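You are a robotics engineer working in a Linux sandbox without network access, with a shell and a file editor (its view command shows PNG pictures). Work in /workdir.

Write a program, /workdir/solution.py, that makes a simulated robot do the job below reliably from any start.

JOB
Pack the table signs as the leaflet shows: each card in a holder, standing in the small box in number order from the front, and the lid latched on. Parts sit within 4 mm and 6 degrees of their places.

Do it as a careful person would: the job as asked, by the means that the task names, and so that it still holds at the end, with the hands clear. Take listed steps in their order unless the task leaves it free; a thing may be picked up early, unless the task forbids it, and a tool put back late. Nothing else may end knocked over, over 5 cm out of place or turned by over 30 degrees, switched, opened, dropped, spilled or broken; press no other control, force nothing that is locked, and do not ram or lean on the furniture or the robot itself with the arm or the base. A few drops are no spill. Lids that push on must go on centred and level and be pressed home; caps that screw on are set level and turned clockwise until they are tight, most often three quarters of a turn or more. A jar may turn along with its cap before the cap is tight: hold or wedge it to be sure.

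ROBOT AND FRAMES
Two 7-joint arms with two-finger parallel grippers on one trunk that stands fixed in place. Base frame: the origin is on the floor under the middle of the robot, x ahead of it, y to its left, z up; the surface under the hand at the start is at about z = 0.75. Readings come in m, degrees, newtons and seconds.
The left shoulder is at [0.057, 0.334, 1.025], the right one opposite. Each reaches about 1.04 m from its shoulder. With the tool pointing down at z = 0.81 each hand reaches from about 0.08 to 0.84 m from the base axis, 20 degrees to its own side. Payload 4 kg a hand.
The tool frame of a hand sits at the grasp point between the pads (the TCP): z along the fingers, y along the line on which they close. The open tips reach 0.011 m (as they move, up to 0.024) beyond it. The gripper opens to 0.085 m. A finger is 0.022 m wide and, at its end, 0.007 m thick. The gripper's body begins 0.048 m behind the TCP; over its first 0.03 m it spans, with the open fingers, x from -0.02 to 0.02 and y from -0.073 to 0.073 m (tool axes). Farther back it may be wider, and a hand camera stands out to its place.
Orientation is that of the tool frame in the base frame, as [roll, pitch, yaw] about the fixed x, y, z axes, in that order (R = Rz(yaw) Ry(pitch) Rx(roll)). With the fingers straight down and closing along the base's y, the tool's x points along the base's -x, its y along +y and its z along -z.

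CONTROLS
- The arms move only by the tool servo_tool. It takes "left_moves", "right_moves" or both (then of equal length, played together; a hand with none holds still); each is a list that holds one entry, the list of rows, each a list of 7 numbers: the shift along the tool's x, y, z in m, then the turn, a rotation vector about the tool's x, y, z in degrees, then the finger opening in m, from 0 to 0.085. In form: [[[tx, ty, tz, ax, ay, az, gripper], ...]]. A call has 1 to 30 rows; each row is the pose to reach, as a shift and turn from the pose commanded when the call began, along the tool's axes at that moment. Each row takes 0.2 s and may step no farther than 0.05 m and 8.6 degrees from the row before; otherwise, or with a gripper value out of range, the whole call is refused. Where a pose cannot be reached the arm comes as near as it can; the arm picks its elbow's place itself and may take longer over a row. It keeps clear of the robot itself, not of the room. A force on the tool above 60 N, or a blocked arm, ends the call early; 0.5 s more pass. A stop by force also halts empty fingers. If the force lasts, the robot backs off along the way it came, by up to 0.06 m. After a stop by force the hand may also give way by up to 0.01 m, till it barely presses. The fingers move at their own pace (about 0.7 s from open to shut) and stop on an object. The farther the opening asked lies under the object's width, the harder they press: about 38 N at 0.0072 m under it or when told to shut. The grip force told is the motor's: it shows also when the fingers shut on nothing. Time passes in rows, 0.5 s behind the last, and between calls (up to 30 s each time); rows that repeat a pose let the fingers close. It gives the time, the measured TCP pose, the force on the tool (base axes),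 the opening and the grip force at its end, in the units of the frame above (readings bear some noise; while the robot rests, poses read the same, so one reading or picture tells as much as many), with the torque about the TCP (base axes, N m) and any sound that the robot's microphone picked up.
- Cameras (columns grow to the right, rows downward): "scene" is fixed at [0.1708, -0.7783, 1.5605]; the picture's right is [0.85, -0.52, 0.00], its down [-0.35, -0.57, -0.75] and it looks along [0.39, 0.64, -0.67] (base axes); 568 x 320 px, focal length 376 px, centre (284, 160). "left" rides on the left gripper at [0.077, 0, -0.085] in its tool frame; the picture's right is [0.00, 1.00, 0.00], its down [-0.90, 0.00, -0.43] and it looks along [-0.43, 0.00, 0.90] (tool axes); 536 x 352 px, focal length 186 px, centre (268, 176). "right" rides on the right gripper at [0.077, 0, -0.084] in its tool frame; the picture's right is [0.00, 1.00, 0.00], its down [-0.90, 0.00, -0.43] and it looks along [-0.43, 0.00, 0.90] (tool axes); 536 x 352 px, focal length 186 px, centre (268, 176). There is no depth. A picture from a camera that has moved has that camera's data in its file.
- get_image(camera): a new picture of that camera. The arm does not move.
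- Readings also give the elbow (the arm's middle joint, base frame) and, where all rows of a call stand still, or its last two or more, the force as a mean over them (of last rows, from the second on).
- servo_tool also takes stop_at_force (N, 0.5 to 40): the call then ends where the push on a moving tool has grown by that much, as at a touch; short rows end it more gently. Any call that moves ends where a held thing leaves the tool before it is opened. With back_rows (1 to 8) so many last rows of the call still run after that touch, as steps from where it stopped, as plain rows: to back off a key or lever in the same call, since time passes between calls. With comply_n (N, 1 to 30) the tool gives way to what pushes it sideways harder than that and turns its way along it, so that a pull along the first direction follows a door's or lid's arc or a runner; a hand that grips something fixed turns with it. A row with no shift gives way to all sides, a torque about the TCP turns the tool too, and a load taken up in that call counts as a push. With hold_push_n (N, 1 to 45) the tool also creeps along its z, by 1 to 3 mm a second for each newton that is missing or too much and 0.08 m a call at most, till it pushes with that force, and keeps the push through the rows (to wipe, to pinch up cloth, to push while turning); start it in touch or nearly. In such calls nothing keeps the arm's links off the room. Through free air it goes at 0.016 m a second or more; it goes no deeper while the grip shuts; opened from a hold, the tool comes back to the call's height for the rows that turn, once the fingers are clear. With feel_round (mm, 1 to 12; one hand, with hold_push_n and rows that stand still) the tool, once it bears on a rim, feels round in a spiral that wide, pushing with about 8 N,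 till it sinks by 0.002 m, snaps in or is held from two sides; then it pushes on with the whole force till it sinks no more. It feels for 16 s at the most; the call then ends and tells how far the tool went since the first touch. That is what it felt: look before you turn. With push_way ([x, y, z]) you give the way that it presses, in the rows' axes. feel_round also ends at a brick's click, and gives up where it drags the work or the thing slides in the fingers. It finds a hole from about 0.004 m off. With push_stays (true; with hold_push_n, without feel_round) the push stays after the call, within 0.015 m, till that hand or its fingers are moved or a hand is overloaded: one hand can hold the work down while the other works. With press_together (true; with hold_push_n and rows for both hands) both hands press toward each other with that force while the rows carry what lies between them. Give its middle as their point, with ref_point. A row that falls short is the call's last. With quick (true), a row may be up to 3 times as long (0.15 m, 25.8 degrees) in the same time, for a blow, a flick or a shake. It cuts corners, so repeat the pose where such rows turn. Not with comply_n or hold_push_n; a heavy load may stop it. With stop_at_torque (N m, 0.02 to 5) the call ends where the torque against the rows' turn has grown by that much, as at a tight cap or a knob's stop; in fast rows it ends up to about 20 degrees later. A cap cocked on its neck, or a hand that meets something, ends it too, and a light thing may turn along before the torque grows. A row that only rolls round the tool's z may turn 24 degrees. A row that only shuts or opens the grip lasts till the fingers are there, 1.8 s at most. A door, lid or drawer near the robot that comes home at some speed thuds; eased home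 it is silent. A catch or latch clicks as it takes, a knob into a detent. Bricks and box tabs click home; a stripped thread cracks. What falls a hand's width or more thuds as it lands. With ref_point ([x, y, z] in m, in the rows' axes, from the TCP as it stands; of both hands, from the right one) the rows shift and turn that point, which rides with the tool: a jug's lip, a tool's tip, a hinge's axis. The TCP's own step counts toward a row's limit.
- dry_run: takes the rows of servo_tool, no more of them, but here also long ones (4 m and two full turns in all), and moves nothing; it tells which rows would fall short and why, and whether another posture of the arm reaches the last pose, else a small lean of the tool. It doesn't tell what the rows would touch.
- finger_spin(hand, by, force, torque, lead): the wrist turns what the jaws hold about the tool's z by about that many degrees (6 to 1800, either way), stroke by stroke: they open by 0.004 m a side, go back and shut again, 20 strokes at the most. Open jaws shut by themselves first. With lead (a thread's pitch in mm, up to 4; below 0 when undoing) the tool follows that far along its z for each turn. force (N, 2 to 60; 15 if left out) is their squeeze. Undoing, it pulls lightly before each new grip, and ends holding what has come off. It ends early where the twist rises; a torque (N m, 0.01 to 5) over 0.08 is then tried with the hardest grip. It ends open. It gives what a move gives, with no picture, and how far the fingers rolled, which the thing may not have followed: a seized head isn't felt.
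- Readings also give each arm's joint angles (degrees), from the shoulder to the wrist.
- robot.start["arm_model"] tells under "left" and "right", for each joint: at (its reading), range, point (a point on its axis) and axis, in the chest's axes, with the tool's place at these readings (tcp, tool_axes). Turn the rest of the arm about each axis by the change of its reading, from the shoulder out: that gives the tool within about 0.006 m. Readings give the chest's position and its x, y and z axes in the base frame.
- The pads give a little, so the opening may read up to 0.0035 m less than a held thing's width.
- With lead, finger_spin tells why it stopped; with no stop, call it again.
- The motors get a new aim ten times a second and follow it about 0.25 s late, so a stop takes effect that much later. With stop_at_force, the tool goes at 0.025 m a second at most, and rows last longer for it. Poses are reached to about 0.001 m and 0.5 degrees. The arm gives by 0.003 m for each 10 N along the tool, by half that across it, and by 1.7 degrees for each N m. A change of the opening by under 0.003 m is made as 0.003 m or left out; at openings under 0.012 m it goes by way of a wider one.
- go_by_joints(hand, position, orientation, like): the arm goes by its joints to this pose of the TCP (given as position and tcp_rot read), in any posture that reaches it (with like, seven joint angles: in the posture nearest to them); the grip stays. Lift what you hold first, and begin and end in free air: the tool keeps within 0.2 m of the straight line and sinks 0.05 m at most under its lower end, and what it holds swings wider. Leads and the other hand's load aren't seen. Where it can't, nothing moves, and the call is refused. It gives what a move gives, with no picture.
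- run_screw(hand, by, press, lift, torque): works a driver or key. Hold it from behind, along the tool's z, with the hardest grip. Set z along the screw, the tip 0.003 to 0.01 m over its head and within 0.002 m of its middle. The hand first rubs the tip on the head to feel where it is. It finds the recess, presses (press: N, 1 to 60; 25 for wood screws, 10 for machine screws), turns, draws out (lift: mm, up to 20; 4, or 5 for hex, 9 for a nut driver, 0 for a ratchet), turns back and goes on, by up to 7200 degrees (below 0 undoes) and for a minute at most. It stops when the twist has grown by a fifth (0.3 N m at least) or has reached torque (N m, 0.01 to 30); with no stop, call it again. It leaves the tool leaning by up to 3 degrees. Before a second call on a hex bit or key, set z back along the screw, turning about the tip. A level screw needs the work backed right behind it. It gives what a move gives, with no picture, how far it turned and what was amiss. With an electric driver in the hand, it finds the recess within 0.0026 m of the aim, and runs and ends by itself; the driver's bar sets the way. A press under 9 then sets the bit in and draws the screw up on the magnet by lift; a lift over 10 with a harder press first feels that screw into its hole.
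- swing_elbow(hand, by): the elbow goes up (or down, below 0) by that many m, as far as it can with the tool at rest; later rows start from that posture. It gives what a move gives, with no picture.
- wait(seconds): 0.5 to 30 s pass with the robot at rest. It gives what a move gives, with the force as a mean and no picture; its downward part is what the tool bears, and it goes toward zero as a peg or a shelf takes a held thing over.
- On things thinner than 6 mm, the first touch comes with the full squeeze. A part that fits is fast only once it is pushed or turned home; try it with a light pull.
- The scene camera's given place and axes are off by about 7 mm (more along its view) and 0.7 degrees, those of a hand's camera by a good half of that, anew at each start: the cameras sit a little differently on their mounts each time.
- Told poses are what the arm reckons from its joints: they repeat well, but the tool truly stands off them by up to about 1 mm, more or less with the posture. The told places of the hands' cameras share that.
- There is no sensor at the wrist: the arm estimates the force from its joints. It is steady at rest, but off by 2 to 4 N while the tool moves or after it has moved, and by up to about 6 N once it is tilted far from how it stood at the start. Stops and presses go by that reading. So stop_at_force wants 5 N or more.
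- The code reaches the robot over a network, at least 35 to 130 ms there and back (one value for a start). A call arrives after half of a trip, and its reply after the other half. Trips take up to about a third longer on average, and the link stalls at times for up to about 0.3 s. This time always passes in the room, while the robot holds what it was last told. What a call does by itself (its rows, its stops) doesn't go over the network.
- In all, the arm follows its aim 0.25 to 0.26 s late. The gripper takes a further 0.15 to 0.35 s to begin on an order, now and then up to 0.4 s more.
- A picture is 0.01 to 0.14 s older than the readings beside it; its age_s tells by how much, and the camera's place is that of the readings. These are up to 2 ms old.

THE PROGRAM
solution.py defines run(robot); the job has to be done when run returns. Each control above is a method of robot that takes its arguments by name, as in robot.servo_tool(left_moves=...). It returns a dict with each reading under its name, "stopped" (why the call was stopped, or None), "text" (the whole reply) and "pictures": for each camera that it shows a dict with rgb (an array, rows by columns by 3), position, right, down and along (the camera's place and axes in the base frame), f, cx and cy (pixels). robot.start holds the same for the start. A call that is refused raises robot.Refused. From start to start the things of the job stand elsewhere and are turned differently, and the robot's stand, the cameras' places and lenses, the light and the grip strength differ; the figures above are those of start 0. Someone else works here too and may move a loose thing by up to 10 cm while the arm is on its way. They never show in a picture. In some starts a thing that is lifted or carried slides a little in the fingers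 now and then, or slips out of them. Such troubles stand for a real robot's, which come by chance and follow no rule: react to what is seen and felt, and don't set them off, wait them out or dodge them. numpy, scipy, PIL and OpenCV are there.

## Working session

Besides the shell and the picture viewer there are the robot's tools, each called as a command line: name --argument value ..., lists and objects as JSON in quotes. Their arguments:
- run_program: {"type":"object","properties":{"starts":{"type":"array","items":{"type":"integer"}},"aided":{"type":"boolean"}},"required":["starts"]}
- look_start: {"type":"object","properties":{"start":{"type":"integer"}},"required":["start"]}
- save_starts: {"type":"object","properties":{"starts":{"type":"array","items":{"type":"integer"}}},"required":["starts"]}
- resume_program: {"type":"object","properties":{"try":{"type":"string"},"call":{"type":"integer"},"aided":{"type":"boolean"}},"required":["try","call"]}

Start 0 reads:
time_s: 0.0
left_position: [0.4904, 0.3171, 1.0982]
left_tcp_rot: [180.0, 0.1, -179.9]
left_force: [0.0, 0.0, 0.0]
left_wrist_torque: [0.0, 0.0, 0.0]
left_finger_gap: 0.0853
left_grip_force: 0.1
left_joint angles: [-40.3, 32.9, -76.2, 76.3, 32.0, 94.1, 149.2]
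left_elbow: [0.2241, 0.4821, 1.3819]
right_position: [0.44, -0.1354, 1.0531]
right_tcp_rot: [179.9, -0.1, -179.9]
right_force: [0.0, 0.0, 0.0]
right_wrist_torque: [0.0, 0.0, 0.0]
right_finger_gap: 0.0853
right_grip_force: 0.1
right_joint angles: [0.3, 20.6, -38.2, 84.6, 12.7, 79.2, 140.9]
right_elbow: [0.205, -0.3359, 1.4201]
chest position: [-0.0001, -0.0002, 1.025]
chest axes: [[1.0, -0.0002, 0.0], [0.0002, 1.0, 0.0], [0.0, 0.0, 1.0]]
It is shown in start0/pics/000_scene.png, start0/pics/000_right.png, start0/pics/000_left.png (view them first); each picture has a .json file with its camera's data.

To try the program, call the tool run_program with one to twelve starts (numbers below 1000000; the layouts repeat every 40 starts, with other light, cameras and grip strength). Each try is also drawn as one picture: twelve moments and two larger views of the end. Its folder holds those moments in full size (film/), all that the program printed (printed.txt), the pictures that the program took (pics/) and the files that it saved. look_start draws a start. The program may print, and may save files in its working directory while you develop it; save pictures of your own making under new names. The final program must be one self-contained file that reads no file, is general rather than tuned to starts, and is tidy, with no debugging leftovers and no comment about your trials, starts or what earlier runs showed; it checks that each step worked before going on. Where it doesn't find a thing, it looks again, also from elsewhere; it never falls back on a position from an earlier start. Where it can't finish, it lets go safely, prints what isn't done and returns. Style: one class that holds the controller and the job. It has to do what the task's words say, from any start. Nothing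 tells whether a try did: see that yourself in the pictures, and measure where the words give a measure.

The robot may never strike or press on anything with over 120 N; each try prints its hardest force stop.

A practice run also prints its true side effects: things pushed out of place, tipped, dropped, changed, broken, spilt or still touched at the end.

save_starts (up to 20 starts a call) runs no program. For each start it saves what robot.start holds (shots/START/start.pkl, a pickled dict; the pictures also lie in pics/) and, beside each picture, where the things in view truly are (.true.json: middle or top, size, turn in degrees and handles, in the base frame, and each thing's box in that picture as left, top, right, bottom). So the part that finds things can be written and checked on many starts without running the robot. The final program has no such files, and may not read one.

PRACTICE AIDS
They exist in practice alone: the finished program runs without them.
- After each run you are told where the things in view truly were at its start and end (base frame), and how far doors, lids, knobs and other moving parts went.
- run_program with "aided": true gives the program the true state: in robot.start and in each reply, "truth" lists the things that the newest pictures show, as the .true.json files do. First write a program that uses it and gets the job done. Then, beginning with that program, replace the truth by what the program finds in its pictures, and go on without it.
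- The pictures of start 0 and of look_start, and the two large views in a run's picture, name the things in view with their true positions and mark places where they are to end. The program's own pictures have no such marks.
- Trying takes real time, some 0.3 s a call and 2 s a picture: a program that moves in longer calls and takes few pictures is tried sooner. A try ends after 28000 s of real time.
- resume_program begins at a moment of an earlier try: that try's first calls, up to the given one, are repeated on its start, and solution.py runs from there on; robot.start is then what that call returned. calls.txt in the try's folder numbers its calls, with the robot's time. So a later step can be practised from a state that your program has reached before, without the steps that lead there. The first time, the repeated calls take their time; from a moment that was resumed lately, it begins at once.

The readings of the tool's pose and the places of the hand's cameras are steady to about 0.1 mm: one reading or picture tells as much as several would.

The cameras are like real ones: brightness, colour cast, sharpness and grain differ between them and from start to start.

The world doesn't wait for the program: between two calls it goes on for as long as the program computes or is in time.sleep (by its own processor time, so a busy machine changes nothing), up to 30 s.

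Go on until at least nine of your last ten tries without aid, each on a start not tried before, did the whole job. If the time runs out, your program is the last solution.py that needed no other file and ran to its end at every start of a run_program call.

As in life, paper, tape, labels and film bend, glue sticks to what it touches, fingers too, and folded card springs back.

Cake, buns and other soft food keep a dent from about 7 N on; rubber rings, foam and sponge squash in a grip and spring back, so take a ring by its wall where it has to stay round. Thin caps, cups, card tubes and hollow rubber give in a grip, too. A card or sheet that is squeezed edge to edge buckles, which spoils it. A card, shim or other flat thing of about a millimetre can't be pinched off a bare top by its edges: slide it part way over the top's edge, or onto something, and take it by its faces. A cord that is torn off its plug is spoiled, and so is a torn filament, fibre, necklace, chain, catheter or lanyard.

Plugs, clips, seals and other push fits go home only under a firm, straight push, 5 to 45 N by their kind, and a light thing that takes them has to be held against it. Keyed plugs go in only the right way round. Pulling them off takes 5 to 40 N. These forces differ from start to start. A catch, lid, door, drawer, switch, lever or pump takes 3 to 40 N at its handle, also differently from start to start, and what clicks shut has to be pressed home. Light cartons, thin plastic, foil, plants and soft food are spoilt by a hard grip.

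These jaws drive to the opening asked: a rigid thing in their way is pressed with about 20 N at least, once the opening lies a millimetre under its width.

```bash
cd /workdir; ls -laR . | head -50; cat start0/pics/*.json; nproc; free -g; python3 -V
```

```text
.:
total 16
drwxr-xr-x  4 agent agent 4096 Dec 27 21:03 .
drwxr-xr-x 22 root  root  4096 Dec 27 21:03 ..
drwxr-xr-x  2 agent agent 4096 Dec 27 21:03 pics
drwxr-xr-x  3 agent agent 4096 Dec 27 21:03 start0

./pics:
total 8
drwxr-xr-x 2 agent agent 4096 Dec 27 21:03 .
drwxr-xr-x 4 agent agent 4096 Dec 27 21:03 ..

./start0:
total 12
drwxr-xr-x 3 agent agent 4096 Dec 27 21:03 .
drwxr-xr-x 4 agent agent 4096 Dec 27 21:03 ..
drwxr-xr-x 2 agent agent 4096 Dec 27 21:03 pics

./start0/pics:
total 920
drwxr-xr-x 2 agent agent   4096 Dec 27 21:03 .
drwxr-xr-x 3 agent agent   4096 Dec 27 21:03 ..
-rw-r--r-- 1 agent agent    197 Jan  1  1970 000_left.json
-rw-r--r-- 1 agent agent 308486 Jan  1  1970 000_left.png
-rw-r--r-- 1 agent agent    195 Jan  1  1970 000_right.json
-rw-r--r-- 1 agent agent 284554 Jan  1  1970 000_right.png
-rw-r--r-- 1 agent agent    199 Jan  1  1970 000_scene.json
-rw-r--r-- 1 agent agent 322538 Jan  1  1970 000_scene.png
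{"position": [0.4129, 0.3174, 1.1828], "right": [-0.0006, 1.0, -0.0007], "down": [0.9017, 0.0009, 0.4323], "along": [0.4323, -0.0003, -0.9017], "f": 186.2, "cx": 268.0, "cy": 176.0, "age_s": 0.043}{"position": [0.3627, -0.1357, 1.1371], "right": [-0.0, 1.0, -0.0002], "down": [0.9029, 0.0001, 0.4299], "along": [0.4299, -0.0001, -0.9029], "f": 186.2, "cx": 268.0, "cy": 176.0, "age_s": 0.043}{"position": [0.1708, -0.7783, 1.5605], "right": [0.8515, -0.5244, 0.0], "down": [-0.3488, -0.5663, -0.7467], "along": [0.3916, 0.6358, -0.6651], "f": 376.2, "cx": 284.0, "cy": 160.0, "age_s": 0.073}2
               total        used        free      shared  buff/cache   available
Mem:               3           0           3           0           0           3
Swap:              0           0           0
Python 3.13.15
```

View /workdir/start0/pics/000_scene.png

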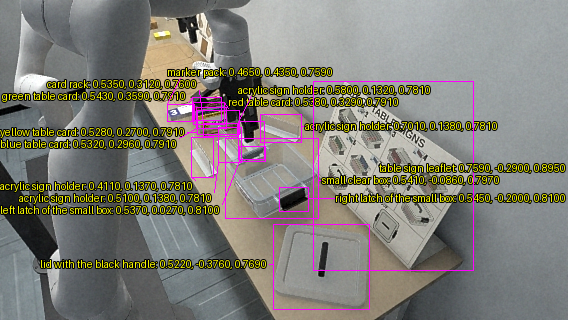

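View /workdir/start0/pics/000_right.png

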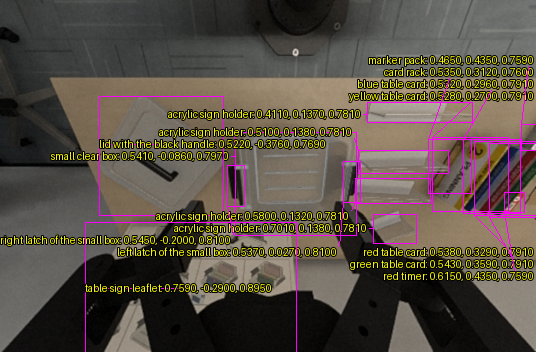

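View /workdir/start0/pics/000_left.png

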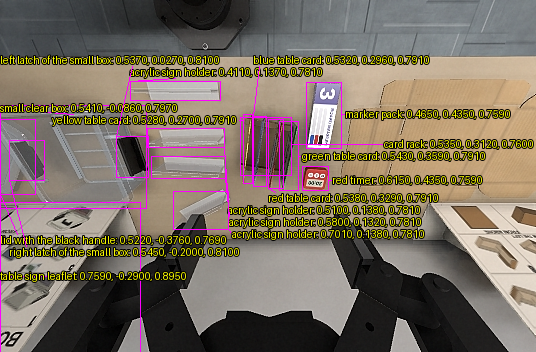

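save_starts --starts '[0,1,2,3,4,5,6,7,8,9,10,11,12,13,14,15,16,17,18,19]'

```text
shots/0: start.pkl, pics/000_scene.true.json, pics/000_right.true.json, pics/000_left.true.json
shots/1: start.pkl, pics/000_scene.true.json, pics/000_right.true.json, pics/000_left.true.json
shots/2: start.pkl, pics/000_scene.true.json, pics/000_right.true.json, pics/000_left.true.json
shots/3: start.pkl, pics/000_scene.true.json, pics/000_right.true.json, pics/000_left.true.json
shots/4: start.pkl, pics/000_scene.true.json, pics/000_right.true.json, pics/000_left.true.json
shots/5: start.pkl, pics/000_scene.true.json, pics/000_right.true.json, pics/000_left.true.json
shots/6: start.pkl, pics/000_scene.true.json, pics/000_right.true.json, pics/000_left.true.json
shots/7: start.pkl, pics/000_scene.true.json, pics/000_right.true.json, pics/000_left.true.json
shots/8: start.pkl, pics/000_scene.true.json, pics/000_right.true.json, pics/000_left.true.json
shots/9: start.pkl, pics/000_scene.true.json, pics/000_right.true.json, pics/000_left.true.json
shots/10: start.pkl, pics/000_scene.true.json, pics/000_right.true.json, pics/000_left.true.json
shots/11: start.pkl, pics/000_scene.true.json, pics/000_right.true.json, pics/000_left.true.json
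shots/12: start.pkl, pics/000_scene.true.json, pics/000_right.true.json, pics/000_left.true.json
shots/13: start.pkl, pics/000_scene.true.json, pics/000_right.true.json, pics/000_left.true.json
shots/14: start.pkl, pics/000_scene.true.json, pics/000_right.true.json, pics/000_left.true.json
shots/15: start.pkl, pics/000_scene.true.json, pics/000_right.true.json, pics/000_left.true.json
shots/16: start.pkl, pics/000_scene.true.json, pics/000_right.true.json, pics/000_left.true.json
shots/17: start.pkl, pics/000_scene.true.json, pics/000_right.true.json, pics/000_left.true.json
shots/18: start.pkl, pics/000_scene.true.json, pics/000_right.true.json, pics/000_left.true.json
shots/19: start.pkl, pics/000_scene.true.json, pics/000_right.true.json, pics/000_left.true.json
```

```bash
cd /workdir; ls -R shots/0; for c in scene right left; do cat shots/0/pics/000_$c.true.json; echo; done; python3 -c "
import pickle
d=pickle.load(open('shots/0/start.pkl','rb'))
for k,v in d.items():
    if k!='pictures': print(k, ':', v)
for k,v in d['pictures'].items(): print(k,{a:(b if a!='rgb' else b.shape) for a,b in v.items()})
"; pip list 2>/dev/null
```

```text
shots/0:
pics
start.pkl

shots/0/pics:
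000_left.json
000_left.png
000_left.true.json
000_right.json
000_right.png
000_right.true.json
000_scene.json
000_scene.png
000_scene.true.json
{"time_s": 0.0, "things": [{"name": "small clear box", "centre": [0.541, -0.086, 0.797], "size": [0.222, 0.208, 0.095], "yaw": -88.0, "tilt": 0, "foot_top_z": [0.75, 0.845], "box": [225, 138, 318, 218]}, {"name": "lid with the black handle", "centre": [0.522, -0.376, 0.769], "size": [0.206, 0.218, 0.038], "yaw": 48.0, "tilt": 0, "foot_top_z": [0.75, 0.788], "box": [273, 224, 369, 309]}, {"name": "acrylic sign holder", "centre": [0.411, 0.137, 0.781], "size": [0.148, 0.036, 0.062], "yaw": -90.0, "tilt": 0, "foot_top_z": [0.75, 0.812], "box": [191, 137, 213, 177]}, {"name": "red table card", "centre": [0.538, 0.329, 0.791], "size": [0.14, 0.002, 0.07], "yaw": -10.0, "tilt": 3, "foot_top_z": [0.756, 0.826], "box": [193, 102, 224, 124]}, {"name": "acrylic sign holder", "centre": [0.51, 0.138, 0.781], "size": [0.148, 0.036, 0.062], "yaw": -88.0, "tilt": 0, "foot_top_z": [0.75, 0.812], "box": [218, 127, 241, 162]}, {"name": "yellow table card", "centre": [0.528, 0.27, 0.791], "size": [0.14, 0.002, 0.07], "yaw": -10.0, "tilt": 3, "foot_top_z": [0.756, 0.826], "box": [197, 110, 239, 134]}, {"name": "acrylic sign holder", "centre": [0.58, 0.132, 0.781], "size": [0.148, 0.036, 0.062], "yaw": -93.0, "tilt": 0, "foot_top_z": [0.75, 0.812], "box": [238, 121, 264, 159]}, {"name": "green table card", "centre": [0.543, 0.359, 0.791], "size": [0.14, 0.002, 0.07], "yaw": -10.0, "tilt": 3, "foot_top_z": [0.756, 0.826], "box": [192, 97, 221, 120]}, {"name": "acrylic sign holder", "centre": [0.701, 0.138, 0.781], "size": [0.148, 0.036, 0.062], "yaw": -62.0, "tilt": 0, "foot_top_z": [0.75, 0.812], "box": [260, 114, 301, 142]}, {"name": "blue table card",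 "centre": [0.532, 0.296, 0.791], "size": [0.14, 0.002, 0.07], "yaw": -10.0, "tilt": 3, "foot_top_z": [0.756, 0.826], "box": [196, 107, 226, 128]}, {"name": "right latch of the small box", "centre": [0.545, -0.2, 0.81], "handles": [[0.545, -0.198, 0.798]], "moves": "turns", "axis": [1.0, 0.04, 0.0], "pivot": [0.545, -0.194, 0.824], "now": 158.0, "shut_open": [0.0, 158.0], "box": [279, 187, 308, 211]}, {"name": "left latch of the small box", "centre": [0.537, 0.027, 0.81], "handles": [[0.537, 0.025, 0.798]], "moves": "turns", "axis": [-1.0, -0.04, 0.0], "pivot": [0.537, 0.021, 0.824], "now": 158.0, "shut_open": [0.0, 158.0], "box": [239, 146, 265, 161]}, {"name": "card rack", "centre": [0.535, 0.312, 0.76], "size": [0.122, 0.114, 0.02], "yaw": -10.0, "tilt": 0, "foot_top_z": [0.75, 0.77], "box": [203, 123, 237, 136]}, {"name": "marker pack", "centre": [0.465, 0.435, 0.759], "size": [0.135, 0.05, 0.019], "yaw": -3.0, "tilt": 0, "foot_top_z": [0.75, 0.769], "box": [167, 104, 194, 121]}, {"name": "red timer", "centre": [0.615, 0.435, 0.759], "size": [0.056, 0.056, 0.018], "yaw": -95.0, "tilt": 0, "foot_top_z": [0.75, 0.768]}, {"name": "table sign leaflet", "centre": [0.759, -0.29, 0.895], "size": [0.42, 0.136, 0.29], "yaw": -90.0, "tilt": 0, "foot_top_z": [0.75, 1.04], "box": [313, 81, 473, 270]}]}
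{"time_s": 0.0, "things": [{"name": "small clear box", "centre": [0.541, -0.086, 0.797], "size": [0.222, 0.208, 0.095], "yaw": -88.0, "tilt": 0, "foot_top_z": [0.75, 0.845], "box": [235, 132, 356, 235]}, {"name": "lid with the black handle", "centre": [0.522, -0.376, 0.769], "size": [0.206, 0.218, 0.038], "yaw": 48.0, "tilt": 0, "foot_top_z": [0.75, 0.788], "box": [99, 96, 223, 215]}, {"name": "acrylic sign holder", "centre": [0.411, 0.137, 0.781], "size": [0.148, 0.036, 0.062], "yaw": -90.0, "tilt": 0, "foot_top_z": [0.75, 0.812], "box": [367, 102, 472, 122]}, {"name": "red table card", "centre": [0.538, 0.329, 0.791], "size": [0.14, 0.002, 0.07], "yaw": -10.0, "tilt": 3, "foot_top_z": [0.756, 0.826], "box": [474, 141, 536, 215]}, {"name": "acrylic sign holder", "centre": [0.51, 0.138, 0.781], "size": [0.148, 0.036, 0.062], "yaw": -88.0, "tilt": 0, "foot_top_z": [0.75, 0.812], "box": [358, 150, 448, 173]}, {"name": "yellow table card", "centre": [0.528, 0.27, 0.791], "size": [0.14, 0.002, 0.07], "yaw": -10.0, "tilt": 3, "foot_top_z": [0.756, 0.826], "box": [432, 137, 508, 211]}, {"name": "acrylic sign holder", "centre": [0.58, 0.132, 0.781], "size": [0.148, 0.036, 0.062], "yaw": -93.0, "tilt": 0, "foot_top_z": [0.75, 0.812], "box": [355, 178, 430, 203]}, {"name": "green table card", "centre": [0.543, 0.359, 0.791], "size": [0.14, 0.002, 0.07], "yaw": -10.0, "tilt": 3, "foot_top_z": [0.756, 0.826], "box": [489, 143, 536, 217]}, {"name": "acrylic sign holder", "centre": [0.701, 0.138, 0.781], "size": [0.148, 0.036, 0.062], "yaw": -62.0, "tilt": 0, "foot_top_z": [0.75, 0.812], "box": [373, 214, 416, 243]}, {"name": "blue table card", "centre": [0.532, 0.296, 0.791], "size": [0.14, 0.002, 0.07], "yaw": -10.0, "tilt": 3, "foot_top_z": [0.756, 0.826], "box": [463, 139, 520, 213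]}, {"name": "right latch of the small box", "centre": [0.545, -0.2, 0.81], "handles": [[0.545, -0.198, 0.798]], "moves": "turns", "axis": [1.0, 0.04, 0.0], "pivot": [0.545, -0.194, 0.824], "now": 158.0, "shut_open": [0.0, 158.0], "box": [227, 165, 244, 206]}, {"name": "left latch of the small box", "centre": [0.537, 0.027, 0.81], "handles": [[0.537, 0.025, 0.798]], "moves": "turns", "axis": [-1.0, -0.04, 0.0], "pivot": [0.537, 0.021, 0.824], "now": 158.0, "shut_open": [0.0, 158.0], "box": [343, 161, 360, 202]}, {"name": "card rack", "centre": [0.535, 0.312, 0.76], "size": [0.122, 0.114, 0.02], "yaw": -10.0, "tilt": 0, "foot_top_z": [0.75, 0.77], "box": [428, 139, 471, 193]}, {"name": "marker pack", "centre": [0.465, 0.435, 0.759], "size": [0.135, 0.05, 0.019], "yaw": -3.0, "tilt": 0, "foot_top_z": [0.75, 0.769], "box": [521, 124, 536, 150]}, {"name": "red timer", "centre": [0.615, 0.435, 0.759], "size": [0.056, 0.056, 0.018], "yaw": -95.0, "tilt": 0, "foot_top_z": [0.75, 0.768], "box": [504, 192, 524, 212]}, {"name": "table sign leaflet", "centre": [0.759, -0.29, 0.895], "size": [0.42, 0.136, 0.29], "yaw": -90.0, "tilt": 0, "foot_top_z": [0.75, 1.04], "box": [85, 222, 296, 352]}]}
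{"time_s": 0.0, "things": [{"name": "small clear box", "centre": [0.541, -0.086, 0.797], "size": [0.222, 0.208, 0.095], "yaw": -88.0, "tilt": 0, "foot_top_z": [0.75, 0.845], "box": [0, 105, 146, 208]}, {"name": "lid with the black handle", "centre": [0.522, -0.376, 0.769], "size": [0.206, 0.218, 0.038], "yaw": 48.0, "tilt": 0, "foot_top_z": [0.75, 0.788], "box": [0, 119, 35, 194]}, {"name": "acrylic sign holder", "centre": [0.411, 0.137, 0.781], "size": [0.148, 0.036, 0.062], "yaw": -90.0, "tilt": 0, "foot_top_z": [0.75, 0.812], "box": [130, 81, 220, 100]}, {"name": "red table card", "centre": [0.538, 0.329, 0.791], "size": [0.14, 0.002, 0.07], "yaw": -10.0, "tilt": 3, "foot_top_z": [0.756, 0.826], "box": [268, 119, 283, 188]}, {"name": "acrylic sign holder", "centre": [0.51, 0.138, 0.781], "size": [0.148, 0.036, 0.062], "yaw": -88.0, "tilt": 0, "foot_top_z": [0.75, 0.812], "box": [147, 128, 224, 147]}, {"name": "yellow table card", "centre": [0.528, 0.27, 0.791], "size": [0.14, 0.002, 0.07], "yaw": -10.0, "tilt": 3, "foot_top_z": [0.756, 0.826], "box": [243, 114, 252, 183]}, {"name": "acrylic sign holder", "centre": [0.58, 0.132, 0.781], "size": [0.148, 0.036, 0.062], "yaw": -93.0, "tilt": 0, "foot_top_z": [0.75, 0.812], "box": [151, 156, 225, 178]}, {"name": "green table card", "centre": [0.543, 0.359, 0.791], "size": [0.14, 0.002, 0.07], "yaw": -10.0, "tilt": 3, "foot_top_z": [0.756, 0.826], "box": [279, 121, 298, 190]}, {"name": "acrylic sign holder", "centre": [0.701, 0.138, 0.781], "size": [0.148, 0.036, 0.062], "yaw": -62.0, "tilt": 0, "foot_top_z": [0.75, 0.812], "box": [173, 191, 228, 229]}, {"name": "blue table card", "centre": [0.532, 0.296, 0.791], "size": [0.14, 0.002, 0.07], "yaw": -10.0, "tilt": 3, "foot_top_z": [0.756, 0.826], "box": [253, 116, 266, 186]},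 {"name": "right latch of the small box", "centre": [0.545, -0.2, 0.81], "handles": [[0.545, -0.198, 0.798]], "moves": "turns", "axis": [1.0, 0.04, 0.0], "pivot": [0.545, -0.194, 0.824], "now": 158.0, "shut_open": [0.0, 158.0], "box": [9, 140, 44, 180]}, {"name": "left latch of the small box", "centre": [0.537, 0.027, 0.81], "handles": [[0.537, 0.025, 0.798]], "moves": "turns", "axis": [-1.0, -0.04, 0.0], "pivot": [0.537, 0.021, 0.824], "now": 158.0, "shut_open": [0.0, 158.0], "box": [116, 136, 148, 177]}, {"name": "card rack", "centre": [0.535, 0.312, 0.76], "size": [0.122, 0.114, 0.02], "yaw": -10.0, "tilt": 0, "foot_top_z": [0.75, 0.77], "box": [240, 117, 291, 175]}, {"name": "marker pack", "centre": [0.465, 0.435, 0.759], "size": [0.135, 0.05, 0.019], "yaw": -3.0, "tilt": 0, "foot_top_z": [0.75, 0.769], "box": [306, 82, 341, 148]}, {"name": "red timer", "centre": [0.615, 0.435, 0.759], "size": [0.056, 0.056, 0.018], "yaw": -95.0, "tilt": 0, "foot_top_z": [0.75, 0.768], "box": [302, 166, 328, 190]}, {"name": "table sign leaflet", "centre": [0.759, -0.29, 0.895], "size": [0.42, 0.136, 0.29], "yaw": -90.0, "tilt": 0, "foot_top_z": [0.75, 1.04], "box": [0, 202, 140, 352]}]}
stopped : None
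text : time_s: 0.0
left_position: [0.4904, 0.3171, 1.0982]
left_tcp_rot: [180.0, 0.1, -179.9]
left_force: [0.0, 0.0, 0.0]
left_wrist_torque: [0.0, 0.0, 0.0]
left_finger_gap: 0.0853
left_grip_force: 0.1
left_joint angles: [-40.3, 32.9, -76.2, 76.3, 32.0, 94.1, 149.2]
left_elbow: [0.2241, 0.4821, 1.3819]
right_position: [0.44, -0.1354, 1.0531]
right_tcp_rot: [179.9, -0.1, -179.9]
right_force: [0.0, 0.0, 0.0]
right_wrist_torque: [0.0, 0.0, 0.0]
right_finger_gap: 0.0853
right_grip_force: 0.1
right_joint angles: [0.3, 20.6, -38.2, 84.6, 12.7, 79.2, 140.9]
right_elbow: [0.205, -0.3359, 1.4201]
chest position: [-0.0001, -0.0002, 1.025]
chest axes: [[1.0, -0.0002, 0.0], [0.0002, 1.0, 0.0], [0.0, 0.0, 1.0]]
time_s : 0.0
left_position : [0.4904, 0.3171, 1.0982]
left_tcp_rot : [180.0, 0.1, -179.9]
left_force : [0.0, 0.0, 0.0]
left_wrist_torque : [0.0, 0.0, 0.0]
left_finger_gap : 0.0853
left_grip_force : 0.1
left_joint angles : [-40.3, 32.9, -76.2, 76.3, 32.0, 94.1, 149.2]
left_elbow : [0.2241, 0.4821, 1.3819]
right_position : [0.44, -0.1354, 1.0531]
right_tcp_rot : [179.9, -0.1, -179.9]
right_force : [0.0, 0.0, 0.0]
right_wrist_torque : [0.0, 0.0, 0.0]
right_finger_gap : 0.0853
right_grip_force : 0.1
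right_joint angles : [0.3, 20.6, -38.2, 84.6, 12.7, 79.2, 140.9]
right_elbow : [0.205, -0.3359, 1.4201]
chest position : [-0.0001, -0.0002, 1.025]
chest axes : [[1.0, -0.0002, 0.0], [0.0002, 1.0, 0.0], [0.0, 0.0, 1.0]]
arm_model : {'left': {'at': [-40.31, 32.88, -76.16, 76.32, 31.98, 94.08, 149.15], 'range': [[-175.0, 175.0], [-126.0, 126.0], [-175.0, 175.0], [2.0, 145.0], [-175.0, 175.0], [-117.0, 117.0], [-175.0, 175.0]], 'point': [[0.06, 0.33, -0.1284], [0.0565, 0.3341, 0.0], [0.1395, 0.4128, 0.1767], [0.2236, 0.4822, 0.3567], [0.3993, 0.3714, 0.3752], [0.49, 0.3172, 0.3829], [0.4902, 0.3171, 0.2154]], 'axis': [[0.0, 0.0, -1.0], [-0.647, 0.7625, 0.0], [0.4139, 0.3512, 0.8398], [0.467, 0.71, -0.5271], [0.8571, -0.5101, 0.0724], [0.5113, 0.8594, 0.0013], [0.0017, 0.0005, -1.0]], 'slides': [False, False, False, False, False, False, False], 'tcp': [0.4904, 0.3172, 0.0734], 'tool_axes': [[-1.0, -0.0016, -0.0017], [-0.0016, 1.0, 0.0005], [0.0017, 0.0005, -1.0]]}, 'right': {'at': [0.31, 20.63, -38.22, 84.59, 12.73, 79.2, 140.94], 'range': [[-175.0, 175.0], [-126.0, 126.0], [-175.0, 175.0], [2.0, 145.0], [-175.0, 175.0], [-117.0, 117.0], [-175.0, 175.0]], 'point': [[0.06, -0.33, -0.1284], [0.06, -0.3354, 0.0], [0.1342, -0.3413, 0.1969], [0.2046, -0.336, 0.3952], [0.3597, -0.2017, 0.3575], [0.4403, -0.1359, 0.3376], [0.44, -0.1356, 0.1702]], 'axis': [[0.0, 0.0, 1.0], [-0.0055, 1.0, 0.0], [-0.3523, -0.0019, -0.9359], [-0.5833, 0.7825, 0.218], [-0.7618, -0.6201, 0.1874], [-0.631, 0.7757, 0.0015], [0.001, -0.0011, 1.0]], 'slides': [False, False, False, False, False, False, False], 'tcp': [0.4398, -0.1354, 0.0281], 'tool_axes': [[-1.0, -0.0013, 0.001], [-0.0013, 1.0, 0.0011], [-0.001, 0.0011, -1.0]]}}
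scene {'position': array([ 0.1708, -0.7783,  1.5605]), 'right': array([ 0.8515, -0.5244,  0.    ]), 'down': array([-0.3488, -0.5663, -0.7467]), 'along': array([ 0.3916,  0.6358, -0.6651]), 'f': 376.2, 'cx': 284.0, 'cy': 160.0, 'age_s': 0.073, 'rgb': (320, 568, 3)}
right {'position': array([ 0.3627, -0.1357,  1.1371]), 'right': array([-0.e+00,  1.e+00, -2.e-04]), 'down': array([9.029e-01, 1.000e-04, 4.299e-01]), 'along': array([ 4.299e-01, -1.000e-04, -9.029e-01]), 'f': 186.2, 'cx': 268.0, 'cy': 176.0, 'age_s': 0.043, 'rgb': (352, 536, 3)}
left {'position': array([0.4129, 0.3174, 1.1828]), 'right': array([-6.e-04,  1.e+00, -7.e-04]), 'down': array([9.017e-01, 9.000e-04, 4.323e-01]), 'along': array([ 4.323e-01, -3.000e-04, -9.017e-01]), 'f': 186.2, 'cx': 268.0, 'cy': 176.0, 'age_s': 0.043, 'rgb': (352, 536, 3)}
```

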